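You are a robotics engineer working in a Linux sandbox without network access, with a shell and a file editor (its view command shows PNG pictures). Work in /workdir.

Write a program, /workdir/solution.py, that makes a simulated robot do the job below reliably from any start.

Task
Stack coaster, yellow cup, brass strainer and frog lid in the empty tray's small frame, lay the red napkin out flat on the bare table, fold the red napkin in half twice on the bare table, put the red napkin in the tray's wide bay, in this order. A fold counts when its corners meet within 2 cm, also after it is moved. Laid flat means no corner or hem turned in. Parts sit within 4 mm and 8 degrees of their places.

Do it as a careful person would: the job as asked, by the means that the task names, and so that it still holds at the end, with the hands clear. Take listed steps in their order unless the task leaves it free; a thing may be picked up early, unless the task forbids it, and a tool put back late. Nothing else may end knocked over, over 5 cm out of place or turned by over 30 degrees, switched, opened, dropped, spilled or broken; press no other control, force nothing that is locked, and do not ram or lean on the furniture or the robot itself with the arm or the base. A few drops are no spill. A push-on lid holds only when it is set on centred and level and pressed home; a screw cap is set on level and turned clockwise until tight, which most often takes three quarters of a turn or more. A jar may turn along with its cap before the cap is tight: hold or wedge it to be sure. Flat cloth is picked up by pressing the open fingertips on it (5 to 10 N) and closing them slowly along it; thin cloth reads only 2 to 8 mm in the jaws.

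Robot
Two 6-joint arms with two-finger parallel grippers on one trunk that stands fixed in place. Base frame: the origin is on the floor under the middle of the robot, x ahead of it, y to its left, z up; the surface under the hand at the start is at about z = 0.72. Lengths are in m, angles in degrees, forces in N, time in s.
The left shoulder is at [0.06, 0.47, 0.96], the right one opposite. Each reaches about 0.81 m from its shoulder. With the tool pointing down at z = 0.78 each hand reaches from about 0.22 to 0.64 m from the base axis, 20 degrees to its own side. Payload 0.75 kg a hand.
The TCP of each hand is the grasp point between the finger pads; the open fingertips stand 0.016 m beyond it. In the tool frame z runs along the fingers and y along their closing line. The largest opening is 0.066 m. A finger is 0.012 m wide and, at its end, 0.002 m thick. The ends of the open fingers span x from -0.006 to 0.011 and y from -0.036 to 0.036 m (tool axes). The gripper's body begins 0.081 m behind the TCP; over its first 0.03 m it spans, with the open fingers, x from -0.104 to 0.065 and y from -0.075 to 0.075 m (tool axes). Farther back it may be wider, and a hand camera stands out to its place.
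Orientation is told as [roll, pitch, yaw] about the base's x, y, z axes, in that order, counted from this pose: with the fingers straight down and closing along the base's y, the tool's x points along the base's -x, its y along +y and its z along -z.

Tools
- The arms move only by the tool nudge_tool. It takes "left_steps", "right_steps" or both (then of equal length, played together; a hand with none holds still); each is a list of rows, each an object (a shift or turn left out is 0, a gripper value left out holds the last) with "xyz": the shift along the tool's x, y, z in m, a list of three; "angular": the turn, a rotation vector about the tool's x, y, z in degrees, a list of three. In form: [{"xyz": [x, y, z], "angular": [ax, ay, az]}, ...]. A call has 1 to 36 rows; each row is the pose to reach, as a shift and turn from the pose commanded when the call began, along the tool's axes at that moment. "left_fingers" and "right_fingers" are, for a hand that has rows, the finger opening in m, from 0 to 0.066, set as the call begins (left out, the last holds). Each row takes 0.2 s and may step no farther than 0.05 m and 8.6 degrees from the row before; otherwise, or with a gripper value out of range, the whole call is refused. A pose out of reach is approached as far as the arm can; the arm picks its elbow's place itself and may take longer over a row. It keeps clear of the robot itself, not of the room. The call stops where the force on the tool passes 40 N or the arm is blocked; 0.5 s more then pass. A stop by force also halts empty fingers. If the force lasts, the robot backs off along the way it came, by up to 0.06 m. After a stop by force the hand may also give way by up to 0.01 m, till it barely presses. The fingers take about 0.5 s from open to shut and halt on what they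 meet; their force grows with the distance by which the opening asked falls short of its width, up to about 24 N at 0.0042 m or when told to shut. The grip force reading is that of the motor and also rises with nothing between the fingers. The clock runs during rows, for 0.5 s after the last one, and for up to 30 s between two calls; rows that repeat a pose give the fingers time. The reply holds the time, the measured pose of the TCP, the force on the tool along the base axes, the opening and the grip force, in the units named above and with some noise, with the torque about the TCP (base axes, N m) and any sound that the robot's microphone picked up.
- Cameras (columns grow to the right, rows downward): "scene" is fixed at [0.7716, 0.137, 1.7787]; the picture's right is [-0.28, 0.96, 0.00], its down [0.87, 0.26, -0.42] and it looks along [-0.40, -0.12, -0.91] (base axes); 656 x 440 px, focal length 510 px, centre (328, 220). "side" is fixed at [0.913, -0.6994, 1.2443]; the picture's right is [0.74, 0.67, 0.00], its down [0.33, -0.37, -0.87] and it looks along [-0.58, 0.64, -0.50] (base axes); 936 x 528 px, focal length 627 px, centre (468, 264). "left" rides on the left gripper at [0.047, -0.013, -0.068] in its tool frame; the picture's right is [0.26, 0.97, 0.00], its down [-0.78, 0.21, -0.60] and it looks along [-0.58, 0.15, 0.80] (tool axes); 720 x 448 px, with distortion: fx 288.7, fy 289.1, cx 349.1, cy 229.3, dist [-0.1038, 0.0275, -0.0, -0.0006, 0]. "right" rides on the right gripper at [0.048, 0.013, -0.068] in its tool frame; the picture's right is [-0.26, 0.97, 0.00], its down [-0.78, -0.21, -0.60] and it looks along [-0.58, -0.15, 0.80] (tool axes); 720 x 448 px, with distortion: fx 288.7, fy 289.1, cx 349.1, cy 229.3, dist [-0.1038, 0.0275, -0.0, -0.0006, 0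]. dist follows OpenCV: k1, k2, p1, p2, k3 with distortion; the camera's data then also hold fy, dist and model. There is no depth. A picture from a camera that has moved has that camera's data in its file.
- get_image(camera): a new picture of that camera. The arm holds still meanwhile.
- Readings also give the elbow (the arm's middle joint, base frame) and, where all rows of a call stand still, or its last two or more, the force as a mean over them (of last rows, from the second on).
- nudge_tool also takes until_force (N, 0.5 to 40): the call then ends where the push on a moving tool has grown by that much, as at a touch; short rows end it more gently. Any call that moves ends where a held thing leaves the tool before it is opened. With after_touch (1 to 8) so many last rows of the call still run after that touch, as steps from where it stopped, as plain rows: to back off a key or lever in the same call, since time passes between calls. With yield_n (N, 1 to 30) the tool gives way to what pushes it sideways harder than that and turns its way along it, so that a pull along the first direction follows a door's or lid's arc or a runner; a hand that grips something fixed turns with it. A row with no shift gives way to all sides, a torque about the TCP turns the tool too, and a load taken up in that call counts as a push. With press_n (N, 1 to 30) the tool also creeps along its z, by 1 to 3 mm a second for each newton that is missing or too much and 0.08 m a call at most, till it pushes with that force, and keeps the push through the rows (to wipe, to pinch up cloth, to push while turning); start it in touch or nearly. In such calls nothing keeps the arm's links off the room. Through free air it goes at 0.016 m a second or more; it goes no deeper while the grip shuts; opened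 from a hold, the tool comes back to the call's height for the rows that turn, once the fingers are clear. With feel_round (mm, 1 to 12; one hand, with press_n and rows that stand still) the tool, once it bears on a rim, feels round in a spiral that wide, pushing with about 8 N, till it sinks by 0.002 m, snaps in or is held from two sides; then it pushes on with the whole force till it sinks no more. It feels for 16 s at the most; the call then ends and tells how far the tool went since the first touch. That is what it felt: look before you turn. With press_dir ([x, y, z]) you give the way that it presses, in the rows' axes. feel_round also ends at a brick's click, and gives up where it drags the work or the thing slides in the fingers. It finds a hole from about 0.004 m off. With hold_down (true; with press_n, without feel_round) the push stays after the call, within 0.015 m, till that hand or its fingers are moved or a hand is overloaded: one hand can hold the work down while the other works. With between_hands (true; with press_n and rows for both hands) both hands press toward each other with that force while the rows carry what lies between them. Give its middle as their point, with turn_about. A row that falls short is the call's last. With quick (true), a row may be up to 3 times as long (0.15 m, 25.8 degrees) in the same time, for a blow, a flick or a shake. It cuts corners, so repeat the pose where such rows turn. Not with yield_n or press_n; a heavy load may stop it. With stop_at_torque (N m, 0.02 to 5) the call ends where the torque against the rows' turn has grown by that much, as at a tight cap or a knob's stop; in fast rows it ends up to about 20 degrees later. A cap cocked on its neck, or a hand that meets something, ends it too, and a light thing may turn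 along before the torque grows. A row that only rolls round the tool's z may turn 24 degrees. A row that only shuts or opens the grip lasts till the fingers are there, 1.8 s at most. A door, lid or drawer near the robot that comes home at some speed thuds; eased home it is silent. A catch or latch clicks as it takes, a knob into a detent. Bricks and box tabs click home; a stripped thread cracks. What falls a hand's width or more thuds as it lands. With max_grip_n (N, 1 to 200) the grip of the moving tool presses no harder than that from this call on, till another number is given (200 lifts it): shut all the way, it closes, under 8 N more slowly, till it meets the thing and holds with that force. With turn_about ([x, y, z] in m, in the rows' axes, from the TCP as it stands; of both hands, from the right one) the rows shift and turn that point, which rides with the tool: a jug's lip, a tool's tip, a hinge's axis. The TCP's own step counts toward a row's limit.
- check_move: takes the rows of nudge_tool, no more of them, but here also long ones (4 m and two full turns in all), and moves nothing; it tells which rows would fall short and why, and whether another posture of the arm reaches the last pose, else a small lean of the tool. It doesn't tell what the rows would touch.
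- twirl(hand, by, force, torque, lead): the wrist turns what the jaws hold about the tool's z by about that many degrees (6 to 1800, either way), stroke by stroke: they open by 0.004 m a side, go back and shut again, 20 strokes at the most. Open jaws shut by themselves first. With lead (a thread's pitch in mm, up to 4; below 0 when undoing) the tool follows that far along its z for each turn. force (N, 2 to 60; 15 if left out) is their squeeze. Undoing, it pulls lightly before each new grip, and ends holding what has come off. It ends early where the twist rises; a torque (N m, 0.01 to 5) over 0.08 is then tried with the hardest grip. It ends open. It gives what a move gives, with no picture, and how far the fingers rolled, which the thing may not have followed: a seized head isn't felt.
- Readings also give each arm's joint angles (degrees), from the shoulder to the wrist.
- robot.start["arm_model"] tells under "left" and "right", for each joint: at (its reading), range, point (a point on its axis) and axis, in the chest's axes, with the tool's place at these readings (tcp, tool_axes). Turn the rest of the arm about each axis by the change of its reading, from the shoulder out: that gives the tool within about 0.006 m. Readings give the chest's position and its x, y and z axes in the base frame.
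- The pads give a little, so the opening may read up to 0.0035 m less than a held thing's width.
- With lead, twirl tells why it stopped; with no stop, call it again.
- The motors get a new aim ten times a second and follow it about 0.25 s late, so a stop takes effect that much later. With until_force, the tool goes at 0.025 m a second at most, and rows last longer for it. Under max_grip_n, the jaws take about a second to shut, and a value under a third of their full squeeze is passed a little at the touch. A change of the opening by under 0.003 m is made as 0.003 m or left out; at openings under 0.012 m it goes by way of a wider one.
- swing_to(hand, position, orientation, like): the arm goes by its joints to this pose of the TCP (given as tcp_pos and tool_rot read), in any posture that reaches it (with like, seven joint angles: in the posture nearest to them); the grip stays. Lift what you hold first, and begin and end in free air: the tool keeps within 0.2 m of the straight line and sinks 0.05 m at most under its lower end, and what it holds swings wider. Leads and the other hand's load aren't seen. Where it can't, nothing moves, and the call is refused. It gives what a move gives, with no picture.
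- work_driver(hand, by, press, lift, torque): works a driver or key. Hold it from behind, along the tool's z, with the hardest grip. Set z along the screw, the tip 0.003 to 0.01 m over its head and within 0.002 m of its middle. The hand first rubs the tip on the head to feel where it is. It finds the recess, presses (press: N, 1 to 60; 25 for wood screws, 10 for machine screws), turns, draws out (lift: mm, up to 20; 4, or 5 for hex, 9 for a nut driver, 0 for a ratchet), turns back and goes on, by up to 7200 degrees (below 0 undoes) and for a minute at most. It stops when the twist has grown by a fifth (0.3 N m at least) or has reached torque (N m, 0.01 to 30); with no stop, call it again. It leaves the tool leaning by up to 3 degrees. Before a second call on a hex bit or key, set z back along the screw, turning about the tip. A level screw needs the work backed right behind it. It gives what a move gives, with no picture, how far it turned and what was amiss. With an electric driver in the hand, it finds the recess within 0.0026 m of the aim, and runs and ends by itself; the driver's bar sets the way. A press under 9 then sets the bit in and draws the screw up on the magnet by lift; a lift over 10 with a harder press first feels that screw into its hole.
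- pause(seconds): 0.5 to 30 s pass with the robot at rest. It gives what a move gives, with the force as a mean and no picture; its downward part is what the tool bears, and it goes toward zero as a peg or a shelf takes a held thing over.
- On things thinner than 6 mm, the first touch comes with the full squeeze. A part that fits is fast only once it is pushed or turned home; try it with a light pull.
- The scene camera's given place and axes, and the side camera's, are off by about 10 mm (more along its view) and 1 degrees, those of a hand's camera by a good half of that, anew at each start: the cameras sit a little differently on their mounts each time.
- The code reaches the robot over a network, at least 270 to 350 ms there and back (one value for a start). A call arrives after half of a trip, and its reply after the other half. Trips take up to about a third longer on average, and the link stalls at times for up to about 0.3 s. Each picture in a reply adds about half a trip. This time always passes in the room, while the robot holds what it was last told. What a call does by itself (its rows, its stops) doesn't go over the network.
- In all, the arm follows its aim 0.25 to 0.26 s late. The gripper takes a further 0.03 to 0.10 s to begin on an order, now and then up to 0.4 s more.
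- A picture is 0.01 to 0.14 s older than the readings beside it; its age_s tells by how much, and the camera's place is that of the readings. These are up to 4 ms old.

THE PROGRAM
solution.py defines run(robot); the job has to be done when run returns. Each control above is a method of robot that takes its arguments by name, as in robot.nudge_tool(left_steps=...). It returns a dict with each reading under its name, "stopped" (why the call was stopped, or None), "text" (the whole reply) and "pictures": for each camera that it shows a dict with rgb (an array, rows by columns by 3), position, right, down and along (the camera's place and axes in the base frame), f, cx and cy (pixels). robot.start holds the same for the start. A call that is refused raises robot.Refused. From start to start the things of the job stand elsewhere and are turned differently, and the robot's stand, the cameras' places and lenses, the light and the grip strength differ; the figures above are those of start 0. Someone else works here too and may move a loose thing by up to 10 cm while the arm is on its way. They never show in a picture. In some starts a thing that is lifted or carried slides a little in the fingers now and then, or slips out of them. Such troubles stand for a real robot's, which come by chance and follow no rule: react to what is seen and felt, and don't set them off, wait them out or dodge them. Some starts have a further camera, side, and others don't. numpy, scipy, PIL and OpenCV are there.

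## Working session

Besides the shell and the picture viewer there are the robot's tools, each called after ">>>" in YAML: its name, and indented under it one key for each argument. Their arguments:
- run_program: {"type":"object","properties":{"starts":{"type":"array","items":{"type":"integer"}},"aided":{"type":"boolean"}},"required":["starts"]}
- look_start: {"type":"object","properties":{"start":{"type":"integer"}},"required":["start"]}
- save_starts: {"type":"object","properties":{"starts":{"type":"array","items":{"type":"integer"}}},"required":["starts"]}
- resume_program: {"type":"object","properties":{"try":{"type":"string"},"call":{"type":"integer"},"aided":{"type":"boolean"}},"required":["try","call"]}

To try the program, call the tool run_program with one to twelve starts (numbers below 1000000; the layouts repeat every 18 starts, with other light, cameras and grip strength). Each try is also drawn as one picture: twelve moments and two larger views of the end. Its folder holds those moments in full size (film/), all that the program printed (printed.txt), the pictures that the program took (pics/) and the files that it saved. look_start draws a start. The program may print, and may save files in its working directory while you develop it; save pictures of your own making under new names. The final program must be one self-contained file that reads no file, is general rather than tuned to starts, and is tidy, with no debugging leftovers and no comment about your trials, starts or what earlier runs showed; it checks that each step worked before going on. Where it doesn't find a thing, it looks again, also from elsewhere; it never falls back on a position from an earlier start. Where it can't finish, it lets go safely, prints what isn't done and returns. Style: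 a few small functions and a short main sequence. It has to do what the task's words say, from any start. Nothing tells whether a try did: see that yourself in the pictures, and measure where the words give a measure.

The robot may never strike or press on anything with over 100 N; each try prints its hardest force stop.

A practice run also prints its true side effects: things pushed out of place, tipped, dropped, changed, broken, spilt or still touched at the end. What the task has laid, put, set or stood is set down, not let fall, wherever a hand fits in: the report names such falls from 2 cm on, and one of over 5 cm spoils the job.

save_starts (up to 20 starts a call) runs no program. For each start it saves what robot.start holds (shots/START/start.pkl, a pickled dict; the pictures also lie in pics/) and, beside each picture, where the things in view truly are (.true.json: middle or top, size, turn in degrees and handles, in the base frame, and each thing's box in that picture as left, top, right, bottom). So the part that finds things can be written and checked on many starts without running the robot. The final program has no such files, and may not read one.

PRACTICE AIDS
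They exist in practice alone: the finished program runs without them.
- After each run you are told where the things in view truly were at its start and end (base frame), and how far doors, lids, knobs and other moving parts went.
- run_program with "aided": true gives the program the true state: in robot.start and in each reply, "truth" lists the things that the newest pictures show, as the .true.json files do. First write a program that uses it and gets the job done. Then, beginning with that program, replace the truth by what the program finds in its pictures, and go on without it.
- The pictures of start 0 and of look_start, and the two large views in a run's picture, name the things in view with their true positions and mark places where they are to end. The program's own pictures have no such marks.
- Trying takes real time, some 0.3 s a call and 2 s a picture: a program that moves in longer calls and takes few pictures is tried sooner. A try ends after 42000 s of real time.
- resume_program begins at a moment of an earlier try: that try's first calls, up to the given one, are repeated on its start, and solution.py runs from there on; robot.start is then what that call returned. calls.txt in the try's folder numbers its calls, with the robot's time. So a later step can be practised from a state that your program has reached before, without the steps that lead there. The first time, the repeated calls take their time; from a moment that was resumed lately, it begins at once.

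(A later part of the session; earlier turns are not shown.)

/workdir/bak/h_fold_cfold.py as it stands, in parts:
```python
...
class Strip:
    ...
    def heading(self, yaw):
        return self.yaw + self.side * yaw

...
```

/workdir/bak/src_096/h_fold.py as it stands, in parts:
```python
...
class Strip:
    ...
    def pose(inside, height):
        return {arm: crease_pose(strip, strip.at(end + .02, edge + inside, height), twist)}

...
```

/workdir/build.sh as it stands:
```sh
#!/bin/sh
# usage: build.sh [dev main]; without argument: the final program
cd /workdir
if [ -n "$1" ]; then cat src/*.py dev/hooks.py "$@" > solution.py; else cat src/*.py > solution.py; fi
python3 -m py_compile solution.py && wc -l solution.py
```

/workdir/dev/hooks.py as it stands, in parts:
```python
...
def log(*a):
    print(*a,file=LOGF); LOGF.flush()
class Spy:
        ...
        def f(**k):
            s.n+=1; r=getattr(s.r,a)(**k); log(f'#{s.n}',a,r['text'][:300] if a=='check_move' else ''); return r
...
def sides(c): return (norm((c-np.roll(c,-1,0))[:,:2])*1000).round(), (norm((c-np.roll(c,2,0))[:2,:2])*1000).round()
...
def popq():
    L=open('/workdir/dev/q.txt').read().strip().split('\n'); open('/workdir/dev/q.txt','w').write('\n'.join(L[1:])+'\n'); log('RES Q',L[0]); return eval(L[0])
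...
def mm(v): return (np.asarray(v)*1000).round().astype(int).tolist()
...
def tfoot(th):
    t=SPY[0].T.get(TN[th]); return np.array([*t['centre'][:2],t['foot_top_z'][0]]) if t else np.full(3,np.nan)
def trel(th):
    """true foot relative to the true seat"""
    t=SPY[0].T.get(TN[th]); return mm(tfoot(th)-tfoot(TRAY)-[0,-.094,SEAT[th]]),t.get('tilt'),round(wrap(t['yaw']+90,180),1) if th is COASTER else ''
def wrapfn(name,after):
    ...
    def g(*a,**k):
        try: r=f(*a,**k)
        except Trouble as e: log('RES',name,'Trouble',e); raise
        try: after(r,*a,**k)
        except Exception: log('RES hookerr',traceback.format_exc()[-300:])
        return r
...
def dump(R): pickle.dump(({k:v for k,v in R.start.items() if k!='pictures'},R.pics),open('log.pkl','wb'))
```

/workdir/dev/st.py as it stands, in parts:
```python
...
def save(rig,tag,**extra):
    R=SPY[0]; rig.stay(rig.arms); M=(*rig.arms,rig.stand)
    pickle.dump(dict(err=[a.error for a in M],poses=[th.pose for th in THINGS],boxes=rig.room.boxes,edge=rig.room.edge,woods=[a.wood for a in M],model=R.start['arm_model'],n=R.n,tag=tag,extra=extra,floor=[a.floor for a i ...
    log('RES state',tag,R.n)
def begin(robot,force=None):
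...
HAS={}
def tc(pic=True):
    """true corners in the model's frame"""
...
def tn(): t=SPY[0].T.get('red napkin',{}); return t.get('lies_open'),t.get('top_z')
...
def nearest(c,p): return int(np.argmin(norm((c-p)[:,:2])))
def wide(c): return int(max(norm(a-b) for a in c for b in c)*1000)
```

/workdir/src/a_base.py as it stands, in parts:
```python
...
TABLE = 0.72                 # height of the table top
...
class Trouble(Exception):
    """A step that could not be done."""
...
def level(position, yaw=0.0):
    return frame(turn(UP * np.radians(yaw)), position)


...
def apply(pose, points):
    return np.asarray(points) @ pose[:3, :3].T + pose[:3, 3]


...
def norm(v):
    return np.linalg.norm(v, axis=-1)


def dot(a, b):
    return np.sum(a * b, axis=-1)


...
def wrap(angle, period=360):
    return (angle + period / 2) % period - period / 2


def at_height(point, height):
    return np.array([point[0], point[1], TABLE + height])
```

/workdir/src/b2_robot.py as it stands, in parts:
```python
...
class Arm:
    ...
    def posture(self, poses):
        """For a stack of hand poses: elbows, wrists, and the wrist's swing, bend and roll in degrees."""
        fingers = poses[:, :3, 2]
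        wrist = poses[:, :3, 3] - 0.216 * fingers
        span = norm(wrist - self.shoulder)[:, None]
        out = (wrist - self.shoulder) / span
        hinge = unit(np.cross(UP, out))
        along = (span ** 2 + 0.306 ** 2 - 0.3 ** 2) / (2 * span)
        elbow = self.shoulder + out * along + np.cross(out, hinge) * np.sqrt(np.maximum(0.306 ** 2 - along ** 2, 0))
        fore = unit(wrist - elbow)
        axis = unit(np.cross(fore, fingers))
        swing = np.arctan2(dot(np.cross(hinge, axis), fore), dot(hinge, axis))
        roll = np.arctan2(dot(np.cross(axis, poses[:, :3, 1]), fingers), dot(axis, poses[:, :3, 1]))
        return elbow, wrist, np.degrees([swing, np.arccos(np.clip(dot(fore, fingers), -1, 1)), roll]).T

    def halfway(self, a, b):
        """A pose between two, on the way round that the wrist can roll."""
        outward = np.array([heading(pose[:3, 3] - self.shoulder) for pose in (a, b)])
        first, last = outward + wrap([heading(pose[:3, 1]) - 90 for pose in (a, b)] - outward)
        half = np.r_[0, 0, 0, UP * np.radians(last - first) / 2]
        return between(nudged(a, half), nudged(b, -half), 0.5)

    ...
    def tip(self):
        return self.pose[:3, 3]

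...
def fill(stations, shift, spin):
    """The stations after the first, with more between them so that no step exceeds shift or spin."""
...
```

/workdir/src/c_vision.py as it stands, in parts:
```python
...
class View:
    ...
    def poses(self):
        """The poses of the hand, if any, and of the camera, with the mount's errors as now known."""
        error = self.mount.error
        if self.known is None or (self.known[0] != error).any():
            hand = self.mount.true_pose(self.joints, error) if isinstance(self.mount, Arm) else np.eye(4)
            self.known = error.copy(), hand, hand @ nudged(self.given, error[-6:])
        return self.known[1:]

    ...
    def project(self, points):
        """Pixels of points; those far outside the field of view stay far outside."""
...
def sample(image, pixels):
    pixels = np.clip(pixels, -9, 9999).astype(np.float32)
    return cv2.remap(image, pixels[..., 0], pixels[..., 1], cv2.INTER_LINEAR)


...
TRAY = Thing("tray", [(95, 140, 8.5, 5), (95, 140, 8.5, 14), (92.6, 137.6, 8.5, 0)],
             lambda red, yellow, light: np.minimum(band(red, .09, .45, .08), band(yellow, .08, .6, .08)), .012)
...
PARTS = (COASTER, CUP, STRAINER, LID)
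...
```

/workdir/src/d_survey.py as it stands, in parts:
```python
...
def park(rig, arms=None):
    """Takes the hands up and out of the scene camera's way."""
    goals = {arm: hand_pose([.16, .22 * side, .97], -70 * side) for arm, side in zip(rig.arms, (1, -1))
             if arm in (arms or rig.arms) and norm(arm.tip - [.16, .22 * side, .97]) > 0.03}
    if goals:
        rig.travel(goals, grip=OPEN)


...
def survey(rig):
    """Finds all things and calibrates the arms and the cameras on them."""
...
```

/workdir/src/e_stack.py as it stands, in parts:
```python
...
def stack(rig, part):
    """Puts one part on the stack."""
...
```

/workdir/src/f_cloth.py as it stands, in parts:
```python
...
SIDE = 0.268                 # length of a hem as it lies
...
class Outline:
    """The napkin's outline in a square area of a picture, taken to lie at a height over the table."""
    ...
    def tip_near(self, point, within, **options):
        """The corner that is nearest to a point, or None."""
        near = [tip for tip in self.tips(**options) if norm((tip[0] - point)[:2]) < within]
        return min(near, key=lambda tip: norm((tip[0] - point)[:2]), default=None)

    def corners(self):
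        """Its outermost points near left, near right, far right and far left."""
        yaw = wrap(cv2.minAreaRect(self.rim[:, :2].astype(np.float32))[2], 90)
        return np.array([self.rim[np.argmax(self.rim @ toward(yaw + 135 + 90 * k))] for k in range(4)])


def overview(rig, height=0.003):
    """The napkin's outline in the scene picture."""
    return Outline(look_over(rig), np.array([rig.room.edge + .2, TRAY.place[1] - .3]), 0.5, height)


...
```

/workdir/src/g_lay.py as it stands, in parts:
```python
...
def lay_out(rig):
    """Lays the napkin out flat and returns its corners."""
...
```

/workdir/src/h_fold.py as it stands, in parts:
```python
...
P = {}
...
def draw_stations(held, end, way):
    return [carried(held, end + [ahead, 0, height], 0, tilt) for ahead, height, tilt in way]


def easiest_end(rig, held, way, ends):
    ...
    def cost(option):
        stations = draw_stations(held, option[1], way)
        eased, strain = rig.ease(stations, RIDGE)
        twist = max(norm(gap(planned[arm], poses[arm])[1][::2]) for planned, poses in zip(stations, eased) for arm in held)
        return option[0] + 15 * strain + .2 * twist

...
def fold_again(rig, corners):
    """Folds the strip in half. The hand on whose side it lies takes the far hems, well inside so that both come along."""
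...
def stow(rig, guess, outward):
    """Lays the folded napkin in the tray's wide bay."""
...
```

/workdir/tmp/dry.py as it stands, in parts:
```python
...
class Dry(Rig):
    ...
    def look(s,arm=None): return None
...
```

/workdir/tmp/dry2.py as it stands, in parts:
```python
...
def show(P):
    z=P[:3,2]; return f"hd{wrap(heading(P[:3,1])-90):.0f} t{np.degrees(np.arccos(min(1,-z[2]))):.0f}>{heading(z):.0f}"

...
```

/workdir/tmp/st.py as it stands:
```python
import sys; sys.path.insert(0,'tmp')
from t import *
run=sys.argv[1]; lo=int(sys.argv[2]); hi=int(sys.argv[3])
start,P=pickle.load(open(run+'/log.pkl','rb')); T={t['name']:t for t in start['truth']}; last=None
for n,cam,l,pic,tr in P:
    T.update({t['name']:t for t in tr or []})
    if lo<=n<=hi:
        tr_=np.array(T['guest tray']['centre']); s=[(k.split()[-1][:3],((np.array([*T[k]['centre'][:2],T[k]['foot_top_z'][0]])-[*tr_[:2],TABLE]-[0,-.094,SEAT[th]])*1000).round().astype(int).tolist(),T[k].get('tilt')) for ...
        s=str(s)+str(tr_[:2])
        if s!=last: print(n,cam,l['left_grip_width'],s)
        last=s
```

```bash
cd /workdir && python3 - <<'EOF'
p='/workdir/src/b2_robot.py'; s=open(p).read()
old=s[s.index("        swing = np.arctan2(dot(np.cross(hinge, axis)"):s.index("    def halfway")]
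new='''        swing, roll, flat = (np.arctan2(dot(np.cross(a, b), about), dot(a, b)) for a, b, about in (
            (hinge, axis, fore), (axis, poses[:, :3, 1], fingers), (hinge, poses[:, :3, 1], fingers)))
        bend = np.arccos(np.clip(dot(fore, fingers), -1, 1))
        return elbow, wrist, np.degrees([swing, bend, flat + wrap(roll - flat, 2 * np.pi)]).T

'''
s=s.replace(old,new); open(p,'w').write(s)
p='/workdir/src/h_fold.py'; s=open(p).read()
s=s.replace("        stations = draw_stations(held, option[1], way)\n","        stations = fill(draw_stations(held, option[1], way), 0.04, 12)\n")
open(p,'w').write(s)
EOF
time V=1 python3 tmp/dry2.py 6 16 9 10 | cut -c1-250
```

```text
    8 9 [('l:platform24', 9), ('r:wedge', 2), ('l:platform25', 2)] [([0.33, 0.112, 0.745], -106, 43, -17), ([0.33, -0.123, 0.745], -268, 28, 22)]
    7 9 [('l:lid18', 3), ('l:lid19', 2), ('r:wedge', 2)] [([0.378, 0.111, 0.762], -93, 43, -15), ([0.378, -0.123, 0.762], -269, 24, 32)]
    7 9 [('l:lid18', 7), ('l:lid19', 5), ('r:wedge', 4)] [([0.357, 0.116, 0.763], -100, 43, -16), ([0.358, -0.119, 0.762], -269, 26, 30)]
    8 9 [('l:platform24', 7), ('r:wedge', 2), ('l:platform22', 1)] [([0.33, 0.117, 0.745], -108, 42, -16), ([0.33, -0.119, 0.745], -268, 31, 21)]
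    7 9 [('l:lid18', 9), ('l:lid19', 5), ('r:wedge', 4)] [([0.378, 0.116, 0.763], -97, 41, -16), ([0.378, -0.119, 0.762], -269, 26, 31)]
    7 9 [('l:lid18', 14), ('l:lid19', 5), ('r:wedge', 5)] [([0.357, 0.122, 0.765], -94, 23, -36), ([0.358, -0.114, 0.762], -269, 28, 29)]
    8 9 [('l:lid19', 9), ('r:wedge', 3), ('l:wedge', 3)] [([0.33, 0.121, 0.746], -107, 33, -20), ([0.33, -0.114, 0.745], -268, 32, 21)]
    7 9 [('l:lid18', 14), ('l:lid19', 8), ('r:wedge', 5)] [([0.378, 0.121, 0.763], -95, 38, -17), ([0.378, -0.114, 0.762], -269, 28, 30)]
    8 9 [('l:lid19', 7), ('r:wedge', 3), ('l:lid18', 1)] [([0.35, 0.118, 0.745], -102, 44, -14), ([0.35, -0.114, 0.745], -268, 29, 23)]
    7 9 [('l:lid18', 14), ('l:lid16', 8), ('l:lid19', 7)] [([0.357, 0.128, 0.765], -94, 22, -41), ([0.358, -0.109, 0.762], -269, 29, 29)]
    8 9 [('l:lid19', 16), ('l:wedge', 7), ('l:lid18', 5)] [([0.33, 0.126, 0.746], -106, 31, -22), ([0.33, -0.109, 0.745], -268, 33, 22)]
    7 9 [('l:lid18', 16), ('l:lid16', 9), ('l:lid19', 7)] [([0.377, 0.128, 0.765], -93, 23, -38), ([0.378, -0.109, 0.762], -269, 29, 29)]
    8 9 [('l:lid19', 17), ('l:lid18', 14), ('l:wedge', 8)] [([0.349, 0.128, 0.749], -107, 39, -18), ([0.35, -0.109, 0.745], -268, 32, 23)]
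    7 9 [('l:lid18', 14), ('l:lid16', 10), ('l:lid19', 7)] [([0.357, 0.133, 0.765], -95, 22, -41), ([0.358, -0.104, 0.762], -269, 30, 28)]
    8 9 [('l:lid19', 18), ('l:wedge', 10), ('l:lid17', 9)] [([0.33, 0.133, 0.749], -107, 31, -23), ([0.33, -0.104, 0.745], -269, 34, 23)]
    7 9 [('l:lid18', 16), ('l:lid16', 12), ('l:lid19', 7)] [([0.377, 0.132, 0.765], -93, 24, -37), ([0.378, -0.104, 0.762], -270, 30, 29)]
    8 9 [('l:lid19', 21), ('l:lid18', 18), ('l:wedge', 12)] [([0.349, 0.133, 0.75], -104, 36, -20), ([0.35, -0.104, 0.745], -269, 33, 24)]
    7 9 [('l:lid18', 14), ('l:lid16', 11), ('l:lid19', 6)] [([0.357, 0.138, 0.765], -97, 21, -42), ([0.358, -0.099, 0.762], -269, 31, 28)]
    8 9 [('l:lid19', 18), ('l:lid17', 12), ('l:wedge', 11)] [([0.33, 0.138, 0.748], -111, 32, -22), ([0.33, -0.099, 0.745], -269, 35, 23)]
    7 9 [('l:lid18', 15), ('l:lid16', 13), ('l:lid19', 6)] [([0.377, 0.138, 0.765], -95, 23, -37), ([0.378, -0.099, 0.762], -270, 31, 28)]
    8 9 [('l:lid19', 20), ('l:lid18', 19), ('l:lid17', 15)] [([0.349, 0.138, 0.75], -106, 36, -19), ([0.35, -0.099, 0.745], -269, 34, 24)]
    7 9 [('l:lid18', 13), ('l:lid16', 11), ('l:lid19', 6)] [([0.357, 0.143, 0.765], -97, 21, -41), ([0.357, -0.094, 0.762], -270, 31, 28)]
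    8 9 [('l:lid19', 17), ('l:lid17', 15), ('l:wedge', 12)] [([0.33, 0.142, 0.749], -111, 32, -22), ([0.33, -0.094, 0.745], -269, 36, 23)]
    7 9 [('l:lid18', 16), ('l:lid16', 13), ('l:wedge', 7)] [([0.377, 0.143, 0.765], -96, 24, -36), ([0.377, -0.094, 0.762], -270, 31, 28)]
    8 9 [('l:lid19', 21), ('l:lid18', 21), ('l:lid17', 20)] [([0.349, 0.145, 0.749], -103, 33, -22), ([0.35, -0.094, 0.745], -269, 35, 24)]
    6 9 [('l:lid18', 5), ('l:wedge', 5), ('r:roll', 4)] [([0.391, 0.093, 0.778], -97, 39, -75), ([0.39, -0.009, 0.773], -90, 21, -13)]
    7 9 [('l:lid18', 10), ('l:wedge', 10), ('l:strainer18', 9)] [([0.366, 0.091, 0.762], -94, 35, -75), ([0.365, -0.009, 0.758], -90, 19, -15)]
    7 9 [('l:lid18', 8), ('l:wedge', 7), ('l:strainer18', 6)] [([0.385, 0.092, 0.762], -85, 34, -72), ([0.385, -0.009, 0.758], -90, 21, -14)]
    6 9 [('l:lid18', 12), ('l:lid16', 12), ('l:wedge', 11)] [([0.392, 0.105, 0.777], -93, 37, -71), ([0.39, 0.005, 0.773], -90, 23, -11)]
    7 9 [('l:lid18', 21), ('l:wedge', 17), ('l:strainer18', 16)] [([0.367, 0.102, 0.761], -95, 35, -71), ([0.365, 0.005, 0.758], -90, 22, -13)]
    8 9 [('l:wedge', 34), ('r:roll', 22), ('l:cup18', 21)] [([0.342, 0.099, 0.746], -99, 36, -71), ([0.34, 0.005, 0.743], -90, 23, -13)]
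    7 9 [('l:lid18', 16), ('l:strainer18', 13), ('l:lid16', 13)] [([0.387, 0.106, 0.762], -94, 35, -70), ([0.385, 0.005, 0.758], -90, 23, -12)]
    8 9 [('l:wedge', 23), ('l:lid18', 21), ('l:strainer18', 21)] [([0.362, 0.103, 0.747], -96, 34, -71), ([0.36, 0.005, 0.743], -90, 22, -13)]
    6 9 [('l:lid16', 13), ('l:lid18', 10), ('l:lid11', 10)] [([0.393, 0.121, 0.779], -93, 38, -72), ([0.39, 0.019, 0.773], -90, 23, -10)]
    7 9 [('l:lid18', 35), ('l:lid16', 28), ('l:wedge', 23)] [([0.368, 0.118, 0.763], -93, 37, -70), ([0.365, 0.019, 0.758], -90, 24, -10)]
    8 9 [('l:wedge', 40), ('l:strainer18', 33), ('l:lid19', 29)] [([0.342, 0.115, 0.747], -96, 37, -69), ([0.34, 0.019, 0.743], -90, 24, -10)]
    0 9 [('r:span', 7), ('r:roll', 3), ('r:lid28', 0)] [([0.55, 0.121, 0.843], -90, 38, -70), ([0.55, 0.019, 0.838], -94, 44, 10)]
    7 9 [('l:lid16', 18), ('l:lid18', 16), ('l:lid11', 14)] [([0.388, 0.12, 0.763], -92, 33, -73), ([0.385, 0.019, 0.758], -90, 24, -10)]
    8 9 [('l:lid18', 28), ('l:strainer18', 26), ('l:lid16', 22)] [([0.364, 0.117, 0.747], -95, 31, -71), ([0.36, 0.019, 0.743], -90, 23, -11)]
6 f1 83/18/65 [15 15]0hd-91 t36>-21 hd92 t16>46 | [ 0.33  -0.029] | f2 72/20/162 [35  5]0hd-91 t33>-84 hd-90 t13>-23 | [0.34  0.029] | stow 49/18/72 
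    8 9 [('l:platform24', 3), ('r:wedge', 2), ('l:lid19', 1)] [([0.33, 0.067, 0.745], -85, 42, -22), ([0.33, -0.169, 0.745], -269, 15, 55)]
    7 9 [('l:lid18', 7), ('r:wedge', 4), ('l:lid19', 3)] [([0.357, 0.075, 0.763], -92, 12, -96), ([0.358, -0.163, 0.762], -269, 19, 43)]
    7 9 [('l:lid18', 11), ('r:wedge', 6), ('l:lid19', 4)] [([0.377, 0.075, 0.763], -86, 15, -56), ([0.378, -0.163, 0.762], -269, 21, 39)]
    8 9 [('l:lid19', 6), ('l:lid18', 5), ('r:wedge', 4)] [([0.35, 0.074, 0.745], -97, 33, -9), ([0.35, -0.163, 0.745], -269, 17, 45)]
    7 9 [('l:lid18', 5), ('r:wedge', 2), ('l:lid19', 2)] [([0.357, 0.081, 0.763], -92, 10, -99), ([0.358, -0.157, 0.762], -269, 19, 43)]
    8 9 [('l:lid19', 12), ('l:lid18', 10), ('r:wedge', 7)] [([0.33, 0.082, 0.747], -100, 21, -17), ([0.33, -0.157, 0.745], -269, 18, 42)]
    7 9 [('l:lid18', 10), ('r:wedge', 5), ('l:lid19', 3)] [([0.377, 0.081, 0.764], -85, 14, -53), ([0.378, -0.157, 0.762], -269, 21, 39)]
    8 9 [('l:lid19', 13), ('l:lid18', 11), ('r:wedge', 8)] [([0.349, 0.082, 0.747], -96, 30, -9), ([0.35, -0.157, 0.745], -269, 19, 39)]
    8 9 [('l:lid18', 11), ('l:lid19', 10), ('r:wedge', 7)] [([0.33, 0.088, 0.748], -94, 2, -66), ([0.33, -0.151, 0.745], -269, 18, 40)]
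    7 9 [('l:lid18', 10), ('l:lid16', 6), ('r:wedge', 5)] [([0.377, 0.087, 0.763], -87, 15, -43), ([0.378, -0.151, 0.762], -269, 22, 37)]
    8 9 [('l:lid19', 17), ('l:lid18', 16), ('r:wedge', 11)] [([0.349, 0.088, 0.748], -95, 28, -11), ([0.35, -0.151, 0.745], -269, 22, 33)]
    8 9 [('l:lid18', 12), ('l:lid19', 11), ('r:wedge', 7)] [([0.33, 0.094, 0.748], -95, 2, -29), ([0.33, -0.144, 0.745], -268, 20, 35)]
    7 9 [('l:lid18', 17), ('l:lid16', 15), ('r:wedge', 10)] [([0.377, 0.093, 0.765], -96, 24, -40), ([0.378, -0.144, 0.762], -269, 25, 33)]
    8 9 [('l:lid19', 24), ('l:lid17', 22), ('l:lid18', 22)] [([0.349, 0.094, 0.75], -102, 34, -26), ([0.35, -0.144, 0.745], -269, 27, 28)]
    5 8 [('arms21', 4), ('r:lid29', 0), ('arms0', 0)] [([0.353, -0.04, 0.785], 0, 22, -9), ([0.429, -0.086, 0.785], 0, 4, -171)]
    6 9 [('l:lid18', 5), ('arms21', 5), ('l:wedge', 1)] [([0.39, 0.055, 0.777], -94, 31, -37), ([0.39, -0.035, 0.772], -91, 22, 25)]
    7 9 [('l:lid18', 3), ('arms21', 3), ('r:roll', 3)] [([0.365, 0.054, 0.762], -94, 38, -25), ([0.365, -0.035, 0.757], -91, 20, 27)]
    7 9 [('l:lid18', 11), ('r:roll', 4), ('l:wedge', 4)] [([0.386, 0.054, 0.76], -90, 27, -54), ([0.385, -0.035, 0.757], -91, 22, 21)]
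    8 9 [('r:roll', 10), ('arms21', 7), ('l:wedge', 7)] [([0.36, 0.054, 0.744], -87, 28, -40), ([0.36, -0.035, 0.742], -92, 21, 29)]
    6 9 [('l:lid18', 10), ('l:wedge', 5), ('l:lid16', 3)] [([0.39, 0.069, 0.778], -97, 28, -45), ([0.39, -0.024, 0.772], -91, 22, 24)]
    7 9 [('l:lid18', 17), ('r:roll', 11), ('l:lid19', 11)] [([0.365, 0.066, 0.764], -99, 37, -28), ([0.365, -0.024, 0.757], -91, 22, 21)]
    8 9 [('r:roll', 12), ('l:lid19', 9), ('l:wedge', 3)] [([0.34, 0.064, 0.747], -107, 44, -22), ([0.34, -0.024, 0.742], -90, 22, 35)]
    7 9 [('l:lid18', 22), ('l:lid16', 10), ('l:wedge', 8)] [([0.386, 0.065, 0.76], -92, 27, -53), ([0.385, -0.024, 0.757], -91, 23, 21)]
    8 9 [('l:lid18', 15), ('l:lid19', 14), ('r:roll', 14)] [([0.36, 0.063, 0.745], -91, 29, -38), ([0.36, -0.024, 0.742], -92, 22, 28)]
    6 9 [('l:lid18', 9), ('l:wedge', 6), ('l:lid16', 6)] [([0.39, 0.079, 0.778], -99, 28, -42), ([0.39, -0.013, 0.772], -91, 22, 23)]
    7 9 [('l:lid18', 19), ('l:lid16', 16), ('r:roll', 13)] [([0.365, 0.079, 0.765], -105, 26, -46), ([0.365, -0.013, 0.757], -91, 22, 22)]
    8 9 [('r:roll', 20), ('l:lid18', 18), ('l:lid19', 17)] [([0.34, 0.08, 0.751], -120, 39, -26), ([0.34, -0.013, 0.742], -90, 21, 22)]
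    7 9 [('l:lid18', 25), ('l:lid16', 23), ('l:wedge', 11)] [([0.386, 0.076, 0.76], -94, 28, -55), ([0.385, -0.013, 0.757], -91, 23, 19)]
    8 9 [('l:lid18', 32), ('l:lid19', 25), ('r:roll', 24)] [([0.362, 0.074, 0.744], -97, 28, -54), ([0.36, -0.013, 0.742], -93, 23, 22)]
16 f1 86/19/69 [15 15]0hd-90 t41>-22 hd91 t15>60 | [ 0.33  -0.063] | f2 23/18/162 [25 -5]0hd-90 t26>-70 hd-90 t15>20 | [ 0.34  -0.011] | stow 33/18/49 
    7 9 [('arms21', 6), ('r:roll', 1), ('l:lid18', 0)] [([0.365, 0.009, 0.763], -92, 14, -81), ([0.365, -0.08, 0.758], -89, 21, 29)]
    6 9 [('l:lid18', 8), ('l:lid19', 3), ('r:lid28', 0)] [([0.41, 0.01, 0.778], -89, 24, -101), ([0.41, -0.08, 0.773], -90, 22, 27)]
    7 9 [('l:lid18', 10), ('l:lid19', 9), ('r:roll', 5)] [([0.385, 0.009, 0.763], -89, 27, -136), ([0.385, -0.08, 0.758], -90, 23, 26)]
    8 9 [('r:roll', 4), ('l:lid18', 2), ('l:lid19', 2)] [([0.36, 0.008, 0.747], -91, 27, -154), ([0.36, -0.08, 0.743], -91, 23, 36)]
    7 9 [('r:roll', 8), ('l:lid19', 7), ('l:lid18', 6)] [([0.365, 0.017, 0.764], -99, 22, -49), ([0.365, -0.073, 0.758], -90, 23, 30)]
    6 9 [('l:lid18', 3), ('l:lid19', 1), ('r:lid28', 0)] [([0.41, 0.017, 0.778], -90, 20, -86), ([0.41, -0.073, 0.773], -90, 22, 27)]
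    7 9 [('l:lid18', 8), ('l:lid19', 7), ('r:roll', 4)] [([0.385, 0.018, 0.764], -93, 14, -90), ([0.385, -0.073, 0.758], -90, 23, 27)]
    8 9 [('r:roll', 10), ('arms21', 9), ('l:lid19', 5)] [([0.36, 0.017, 0.749], -92, 9, -83), ([0.36, -0.073, 0.743], -89, 24, 37)]
    7 9 [('l:lid19', 8), ('r:roll', 8), ('l:lid18', 6)] [([0.365, 0.025, 0.765], -98, 20, -53), ([0.365, -0.066, 0.758], -90, 23, 30)]
    7 9 [('l:lid18', 9), ('l:lid19', 8), ('r:roll', 4)] [([0.385, 0.026, 0.765], -92, 14, -90), ([0.385, -0.065, 0.758], -91, 24, 28)]
    8 9 [('r:roll', 16), ('l:lid19', 14), ('arms21', 11)] [([0.36, 0.025, 0.751], -99, 15, -49), ([0.36, -0.066, 0.743], -90, 24, 33)]
    7 9 [('arms21', 10), ('l:lid19', 6), ('r:roll', 5)] [([0.365, 0.031, 0.764], -95, 16, -55), ([0.365, -0.058, 0.758], -89, 23, 31)]
    7 9 [('arms21', 6), ('l:lid18', 5), ('l:lid19', 5)] [([0.385, 0.032, 0.764], -93, 11, -88), ([0.385, -0.058, 0.758], -91, 24, 31)]
    8 9 [('r:roll', 19), ('l:lid19', 14), ('l:lid18', 8)] [([0.36, 0.033, 0.752], -94, 10, -63), ([0.36, -0.059, 0.743], -89, 25, 32)]
9 f1 67/18/71 [10 15]0hd-90 t36>-17 hd91 t15>63 | [ 0.33  -0.073] | f2 24/18/162 [ 30 -10]0hd-91 t29>-72 hd-90 t19>33 | [ 0.34  -0.057] | stow 23/18/35 
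    5 9 [('l:wedge', 5), ('l:lid18', 4), ('r:lid28', 0)] [([0.435, -0.007, 0.789], -85, 36, -53), ([0.435, -0.096, 0.784], -90, 20, 30)]
    5 9 [('l:lid18', 4), ('l:lid19', 0), ('r:lid28', 0)] [([0.415, 0.008, 0.79], -88, 27, -83), ([0.415, -0.082, 0.784], -90, 20, 30)]
    6 9 [('l:lid18', 4), ('l:lid19', 3), ('r:lid28', 0)] [([0.39, 0.008, 0.779], -91, 21, -88), ([0.39, -0.082, 0.773], -90, 22, 27)]
    7 9 [('arms21', 4), ('r:roll', 2), ('l:lid19', 2)] [([0.365, 0.008, 0.764], -98, 22, -51), ([0.365, -0.082, 0.758], -91, 22, 32)]
    5 9 [('l:lid18', 8), ('l:lid16', 0), ('r:lid28', 0)] [([0.435, 0.009, 0.79], -98, 32, -64), ([0.435, -0.082, 0.784], -90, 20, 30)]
    6 9 [('l:lid18', 10), ('l:lid19', 1), ('l:lid16', 0)] [([0.41, 0.01, 0.78], -100, 28, -60), ([0.41, -0.082, 0.773], -90, 22, 27)]
    7 9 [('l:lid18', 6), ('l:lid19', 4), ('r:roll', 3)] [([0.385, 0.008, 0.765], -110, 41, -30), ([0.385, -0.082, 0.758], -90, 23, 26)]
    6 9 [('l:lid18', 4), ('l:lid19', 3), ('r:lid28', 0)] [([0.39, 0.015, 0.779], -92, 20, -88), ([0.39, -0.075, 0.773], -90, 22, 27)]
    7 9 [('l:lid19', 9), ('r:roll', 7), ('l:lid18', 6)] [([0.365, 0.016, 0.765], -101, 25, -48), ([0.365, -0.075, 0.758], -90, 22, 27)]
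    5 9 [('l:lid18', 4), ('r:lid28', 0), ('r:lid29', 0)] [([0.435, 0.015, 0.79], -95, 28, -70), ([0.435, -0.075, 0.784], -90, 20, 30)]
    6 9 [('l:lid18', 5), ('l:lid19', 1), ('r:lid28', 0)] [([0.41, 0.016, 0.779], -93, 21, -81), ([0.41, -0.075, 0.773], -90, 22, 27)]
    7 9 [('l:lid18', 9), ('l:lid19', 7), ('r:roll', 4)] [([0.385, 0.017, 0.765], -95, 15, -86), ([0.385, -0.075, 0.758], -90, 23, 26)]
    8 9 [('r:roll', 12), ('arms21', 10), ('l:lid19', 7)] [([0.36, 0.016, 0.75], -99, 14, -56), ([0.36, -0.075, 0.743], -90, 23, 32)]
    7 9 [('l:lid19', 8), ('r:roll', 6), ('l:lid18', 4)] [([0.365, 0.023, 0.765], -100, 23, -46), ([0.365, -0.068, 0.758], -90, 23, 31)]
    5 9 [('l:lid18', 7), ('l:lid16', 2), ('l:wedge', 1)] [([0.435, 0.022, 0.789], -99, 33, -52), ([0.435, -0.068, 0.784], -90, 20, 30)]
    6 9 [('l:lid18', 10), ('l:lid16', 7), ('l:wedge', 3)] [([0.41, 0.022, 0.781], -104, 32, -45), ([0.41, -0.068, 0.773], -90, 22, 27)]
    7 9 [('l:lid18', 7), ('l:lid19', 7), ('r:roll', 2)] [([0.384, 0.023, 0.767], -119, 44, -26), ([0.385, -0.068, 0.758], -90, 23, 27)]
    7 9 [('l:lid19', 6), ('arms21', 6), ('r:roll', 4)] [([0.365, 0.03, 0.765], -99, 20, -45), ([0.365, -0.061, 0.758], -91, 23, 34)]
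    5 9 [('l:lid18', 6), ('l:lid16', 2), ('l:wedge', 1)] [([0.435, 0.029, 0.789], -98, 32, -50), ([0.435, -0.061, 0.784], -90, 20, 30)]
    6 9 [('l:lid18', 9), ('l:lid16', 6), ('l:wedge', 2)] [([0.41, 0.029, 0.781], -104, 32, -44), ([0.41, -0.061, 0.773], -90, 22, 27)]
    7 9 [('l:lid18', 7), ('l:lid19', 6), ('r:roll', 2)] [([0.384, 0.029, 0.768], -122, 45, -25), ([0.385, -0.061, 0.758], -90, 23, 27)]
10 f1 67/18/71 [10 15]0hd-90 t36>-17 hd91 t15>62 | [ 0.33  -0.075] | f2 52/18/162 [ 35 -10]0hd-90 t35>-81 hd-90 t19>33 | [ 0.34  -0.065] | stow 23/18/34 
real	1m7.684s
user	1m7.215s
sys	0m0.181s
```

```bash
cd /workdir && cat > dev/log2.py <<'EOF'
def h_draw(r,rig,site): c=tc(); log('RES heap',mm(c-site),tn())
wrapfn('draw_out',h_draw)
def rectof(o):
    (_,wh,a)=cv2.minAreaRect(o.rim[:,:2].astype(np.float32)); c=o.corners(); return mm(sorted(wh)),round(wrap(a,90)),round(o.area/wh[0]/wh[1],2),mm(norm(c-np.roll(c,1,0)))
def h_over(r,rig,h=None):
    c=tc(False); log('RES  overview',round(r.area,4),*rectof(r),tn())
wrapfn('overview',h_over)
def h_close(r,rig,corners,w):
    c=tc(False); log('RES  close',r and [(a.side[0],nearest(c,t[0]),mm(t[0]-c[nearest(c,t[0])]),round(t[1])) for a,t in r.items()])
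wrapfn('close_ups',h_close)
def h_sweep(r,rig,goals,w):
    c=tc(); log('RES  sweep',r,[(a.side[0],a.width,show(g),mm(a.tip-g[:3,3]),[mm((p-a.tip)@a.pose[:3,:3]) for p in c if norm(p-a.tip)<.05]) for a,g in goals.items()])
wrapfn('sweep',h_sweep)
def h_spread(r,rig,site): c=tc(); log('RES  spread',sides(c),tn())
wrapfn('spread',h_spread)
def h_trail(r,rig,site):
    o=Outline(rig.look(), site + [SIDE / 2, 0, 0], .22); f=[o.tip_near(site + [.25, side * SIDE / 2, 0], .05, span=16, widest=115) for side in (1, -1)]
    log('RES  trails',r,all(f) and mm([norm(f[0][0]-f[1][0])]+[norm(t[0]-a.tip) for t,a in zip(f,rig.arms)]))
wrapfn('trails_flat',h_trail)
def h_lay(r,rig): c=tc(False); c=c[[nearest(c,p) for p in r]]; log('RES laid',mm(norm(r-np.roll(r,1,0))),'true',mm(norm(c-np.roll(c,1,0))),mm(c[:,2]-TABLE),tn())
wrapfn('lay_out',h_lay)
TOPS=[]
def top(view,mid,h=.003,r=.16):
    x,y=np.meshgrid(np.arange(r,-r,-r/150),np.arange(r,-r,-r/150),indexing='ij'); pts=np.dstack([x+mid[0],y+mid[1],0*x+TABLE+h])
    im=sample(view.rgb,view.project(pts)).copy(); TOPS.append(im); cv2.imwrite(f'top{len(TOPS)}.png',im[...,::-1])
def order(rig):
    """corner order: near-left(B), far-left(T), near-right(B), far-right(T) of the flat napkin"""
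    return HAS['o1']
def DBG(n,*a):
    rig=HAS['rig']
    if n=='ends':
        i,j,ends,middle,along,out,rim=a; c=tc(False); l=lambda p:mm([(p-middle)@along,(p-middle)@out])
        log('RES  ends',i,j,[l(e) for e in ends],sorted(l(p)+mm([p[2]-TABLE]) for p in c if abs((p-middle)@out)<.06),'rim',len(rim) and mm([np.median(rim@out)]),len(rim))
    if n=='grips': log('RES  grips',a[0],mm([a[1],norm(a[2][0]-a[2][1])]))
    if n=='down': HAS['end']=a[0]; log('RES  down',a[0][:2].round(3),mm([norm(rig.left.tip-rig.right.tip)]),[show(x.pose) for x in rig.arms])
_fo=fold_once
def fold_once(rig,corners):
    c=tc(False); o=HAS['o1']=[nearest(c,corners[k]) for k in (0,3,1,2)]; r=_fo(rig,corners); c=tc()
    log('RES F1',r,'T-B left',mm(c[o[1]]-c[o[0]]),'right',mm(c[o[3]]-c[o[2]]),'B',*[mm(c[i]-HAS.get('end',0)) for i in o[::2]]); return r
def h_pl(r,rig,goals,w,f):
    c=tc(); o=HAS['o1']; L,R_=rig.arms; fr=level([0,0,0],heading(L.tip-R_.tip)-90)[:3,:2]
    log('RES  pinch',r,[a.width for a in rig.arms],[mm((a.tip-g[:3,3])@g[:3,:2]) for a,g in goals.items()],[mm((c[i]-a.tip)@fr) for i,a in zip(o,(L,L,R_,R_) if w<.05 else [L if L.tip[0]>R_.tip[0] else R_]*4)])
wrapfn('pinch_line',h_pl)
def h_f2(r,rig,corners): c=tc(); log('RES F2',r,wide(c),wide(c*[1,1,0]),mm(c[HAS['o1']]-at_height(c.mean(0),0)),mm(c.mean(0)-HAS['end'])[:2])
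wrapfn('fold_again',h_f2)
def dg(c,o,yaw): return mm((c[HAS['o1']]-o)@level([0,0,0],yaw)[:3,:3])
def h_oc(r,rig,g,out): c=tc(False); log('RES  corner',mm(r-g)[:2],dg(c,r,out))
wrapfn('open_corner',h_oc)
def h_lp(r,rig,corner,yaw): c=tc(); log('RES  packet',r,wide(c),dg(c,corner,yaw),tn())
wrapfn('lay_packet',h_lp)
def h_stow(r,rig,tip,out):
    park(rig); v=rig.look(); top(v,apply(TRAY.pose,[0,.02,0]),.01); c=tc(); t=SPY[0].T['red napkin']; g=(TRAY.place-tfoot(TRAY))*[1,1,0]; bay=apply(TRAY.pose,[0,.044,0])
    log('RES STOW',r,wide(c),wide(c*[1,1,0]),mm(c[HAS['o1']]-bay),'box',mm((np.array(t['corners'])+g-bay)[:,:2]),tn())
wrapfn('stow',h_stow)
EOF
cat > dev/x21.py <<'EOF'
def variant(robot):
    r=np.random.default_rng(int(robot.start['pictures']['scene']['rgb'].sum())); return dict(iron=int(r.integers(2)))
def run(robot):
    P.update(popq() if robot.start['t']>1 else variant(robot)); STOP=P.get('stop'); log('RES P',P)
    R,rig,tag,X=begin(robot,P.get('force')); HAS.update(rig=rig,o1=X.get('o1'))
    def sv(t): X['o1']=HAS['o1']; save(rig,t,**X); return t
    def seen():
        o=overview(rig); top(rig.look(),o.middle); return o.corners()
    try:
        if tag is None:
            survey(rig)
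            for p in PARTS: stack(rig,p)
            park(rig); rig.look(); log('RES final',[trel(p)[:2] for p in PARTS]); tag=sv('stacked')
        if tag=='stacked' and STOP!=tag:
            X['corners']=lay_out(rig); top(rig.look(),X['corners'].mean(0)); tag=sv('laid')
        if tag=='laid' and STOP!=tag:
            if not fold_once(rig,X['corners']): raise Trouble('f1')
            tag=sv('t1')
        if tag=='t1' and STOP!=tag:
            X['side']=fold_again(rig,seen())
            if not X['side']: raise Trouble('f2')
            tag=sv('t2')
        if tag=='t2' and STOP!=tag:
            side=X.get('side',1); stow(rig,seen()[3 if side>0 else 2],45*side); sv('stowed')
    except Trouble as e: log('RES Trouble',e); tc()
    except Exception: log('RES Error',traceback.format_exc()[-600:])
    dump(R)
EOF
./build.sh dev/st.py dev/log2.py dev/x21.py; echo "dict(iron=1)" > dev/q.txt
```

```text
1791 solution.py
```

>>> resume_program:
  try: "runs/131_start36"
  call: 182
  aided: true

```text
start 36: the program ran to its end; ended at 552 s after 107 calls; force stops 0; side effects: none; picture: runs/138_start36/film.png
truly, at the start (base frame, m): wooden coaster middle [0.597, 0.286, 0.728], turned 164.0 degrees; yellow guest cup middle [0.587, 0.156, 0.745], turned 103.0 degrees; brass strainer middle [0.428, 0.124, 0.736], turned 94.0 degrees; frog lid middle [0.366, 0.035, 0.737], turned -45.0 degrees; red napkin middle [0.399, -0.296, 0.738], its own corners [[0.318, -0.228, 0.749], [0.323, -0.365, 0.748], [0.481, -0.365, 0.725], [0.466, -0.215, 0.73]], 31% lying open; bare table top [0.493, 0.04, 0.72], turned -90.0 degrees; tray's wide bay top [0.385, 0.364, 0.726], turned -90.0 degrees; bamboo dish middle [0.401, -0.297, 0.731], turned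 -86.0 degrees; purple-banded tea cup middle [0.665, 0.535, 0.876], turned 171.0 degrees; wood-grain tea cup middle [0.711, 0.613, 0.87], turned 170.0 degrees; loop-handled frog bowl middle [0.711, 0.683, 0.835], turned -167.0 degrees
truly, at the end (base frame, m): wooden coaster middle [0.386, 0.225, 0.734], turned -90.0 degrees; yellow guest cup middle [0.386, 0.225, 0.765], turned 65.0 degrees; brass strainer middle [0.386, 0.226, 0.784], turned 99.0 degrees; frog lid middle [0.386, 0.226, 0.811], turned 6.0 degrees; red napkin middle [0.382, 0.379, 0.739], its own corners [[0.309, 0.309, 0.727], [0.453, 0.308, 0.727], [0.445, 0.294, 0.73], [0.432, 0.31, 0.744]], 24% lying open; bare table top [0.493, 0.04, 0.72], turned -90.0 degrees; tray's wide bay top [0.385, 0.364, 0.726], turned -90.0 degrees; guest tray middle [0.385, 0.32, 0.728], turned -90.0 degrees; bamboo dish middle [0.402, -0.297, 0.731], turned -86.0 degrees
```

```bash
cd /workdir && cat > v4.sh <<'EOF'
#!/bin/sh
# v4.sh NRUNS [grep pattern] [size]: RES lines; all top views of each run in one row
cd /workdir; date; R=$(ls runs | tail -$1); for r in $R; do echo $r; grep -E "^RES ${2:-[^ ]}" runs/$r/dev.txt | grep -v -E "RES (state|Q)" | cut -c5-220; done
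python3 - ${3:-240} $R <<'P'
import sys,glob
from PIL import Image,ImageDraw
s=int(sys.argv[1]); R=sys.argv[2:]; T=[sorted(glob.glob(f'runs/{r}/top*.png'))[-4:] for r in R]; n=max(1,max(map(len,T))); per=2 if len(R)>4 else 1
W=Image.new('RGB',(s*n*per,s*((len(R)+per-1)//per)))
for i,(r,t) in enumerate(zip(R,T)):
    x,y=i%per*n*s,i//per*s
    for j,f in enumerate(t): W.paste(Image.open(f).resize((s,s)),(x+s*j,y))
    ImageDraw.Draw(W).text((x+3,y+3),r,fill=(0,255,255))
W.save('tmp/v.png')
P
EOF
chmod +x v4.sh; ./v4.sh 1 . 300
```

```text
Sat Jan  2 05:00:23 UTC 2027
138_start36
P {'iron': 1}
 ends 0 3 [[-136, 1], [134, -1]] [[-133, 3, 1], [137, 0, 4]] rim [-4] 123
 ends 1 2 [[-134, -3], [124, 3]] [[-134, 0, 5], [126, 0, 2]] rim [5] 125
 grips [15 15] [0, 241]
 pinch True [0.0023, 0.0021] [[-4, 1], [-3, -2]] [[-118, 34], [123, 42], [-130, -26], [109, -24]]
STRAIN 3.4 ['hd-99 t27>-22', 'hd-268 t29>24']
STRAIN 4.9 ['hd-98 t25>-23', 'hd-268 t31>23']
STRAIN 5.6 ['hd-96 t24>-23', 'hd-268 t34>22']
 down [0.33  0.025] [223] ['hd-94 t29>-18', 'hd-268 t37>21']
F1 True T-B left [6, -3, 5] right [-25, -3, 1] B [126, 145, 6] [141, -128, 3]
 overview 0.0373 [147, 280] 0 0.91 [134, 270, 143, 266] (0.52, 0.735)
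STRAIN 4.1 ['hd-7 t30>-7', 'hd9 t40>9']
 ends 1 0 [[-132, 1], [132, -1]] [] rim [-5] 128
 ends 2 3 [[-138, -3], [138, 3]] [[-135, -26, 4], [-134, 0, 3], [137, 3, 11], [140, -4, 6]] rim [2] 126
 grips [10 35] [0, 106]
 pinch True [0.0042, 0.0027] [[-3, -1], [-3, 7]] [[-103, 22], [-94, 32], [123, 4], [116, -17]]
STRAIN 45.5 ['hd-265 t12>-10', 'hd-265 t38>82']
STRAIN 54.7 ['hd-265 t15>-13', 'hd-265 t39>80']
STRAIN 35.0 ['hd-266 t12>8', 'hd-264 t35>82']
STRAIN 42.8 ['hd-266 t14>1', 'hd-265 t36>79']
STRAIN 28.4 ['hd-266 t13>25', 'hd-265 t35>82']
STRAIN 33.8 ['hd-266 t15>16', 'hd-264 t36>80']
STRAIN 22.7 ['hd-267 t14>39', 'hd-264 t35>82']
STRAIN 27.0 ['hd-266 t15>29', 'hd-265 t35>80']
STRAIN 12.1 ['hd-266 t15>45', 'hd-265 t35>82']
STRAIN 18.9 ['hd-266 t16>38', 'hd-265 t35>80']
STRAIN 3.1 ['hd-266 t14>46', 'hd-265 t35>82']
STRAIN 10.3 ['hd-266 t16>40', 'hd-265 t35>80']
 down [0.36  0.056] [107] ['hd-266 t15>46', 'hd-264 t35>79']
F2 1 41 41 [[-1, 4, 1], [-18, 16, 1], [18, -5, 5], [3, -16, 4]] [105, 69]
 overview 0.02 [146, 157] 0 0.87 [129, 127, 138, 134] (0.29, 0.749)
 corner [5, 24] [[-20, 3, 1], [-23, 25, 1], [-12, -16, 5], [-31, -13, 4]]
 sweep True [('l', 0.0013, 'hd45 t0>0', [2, -1, 0], [[2, 13, -1], [5, -2, -1], [0, -2, -5], [15, -4, -20]])]
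 packet True 144 [[-6, 9, 0], [-108, -93, 0], [-2, -7, 3], [-22, -5, 17]] (0.24, 0.77)
STOW True 144 144 [[68, -56, 7], [-76, -55, 7], [60, -70, 10], [47, -54, 24]] box [[68, -56], [-8, 94], [-100, 21], [-76, -55]] (0.24, 0.77)
```

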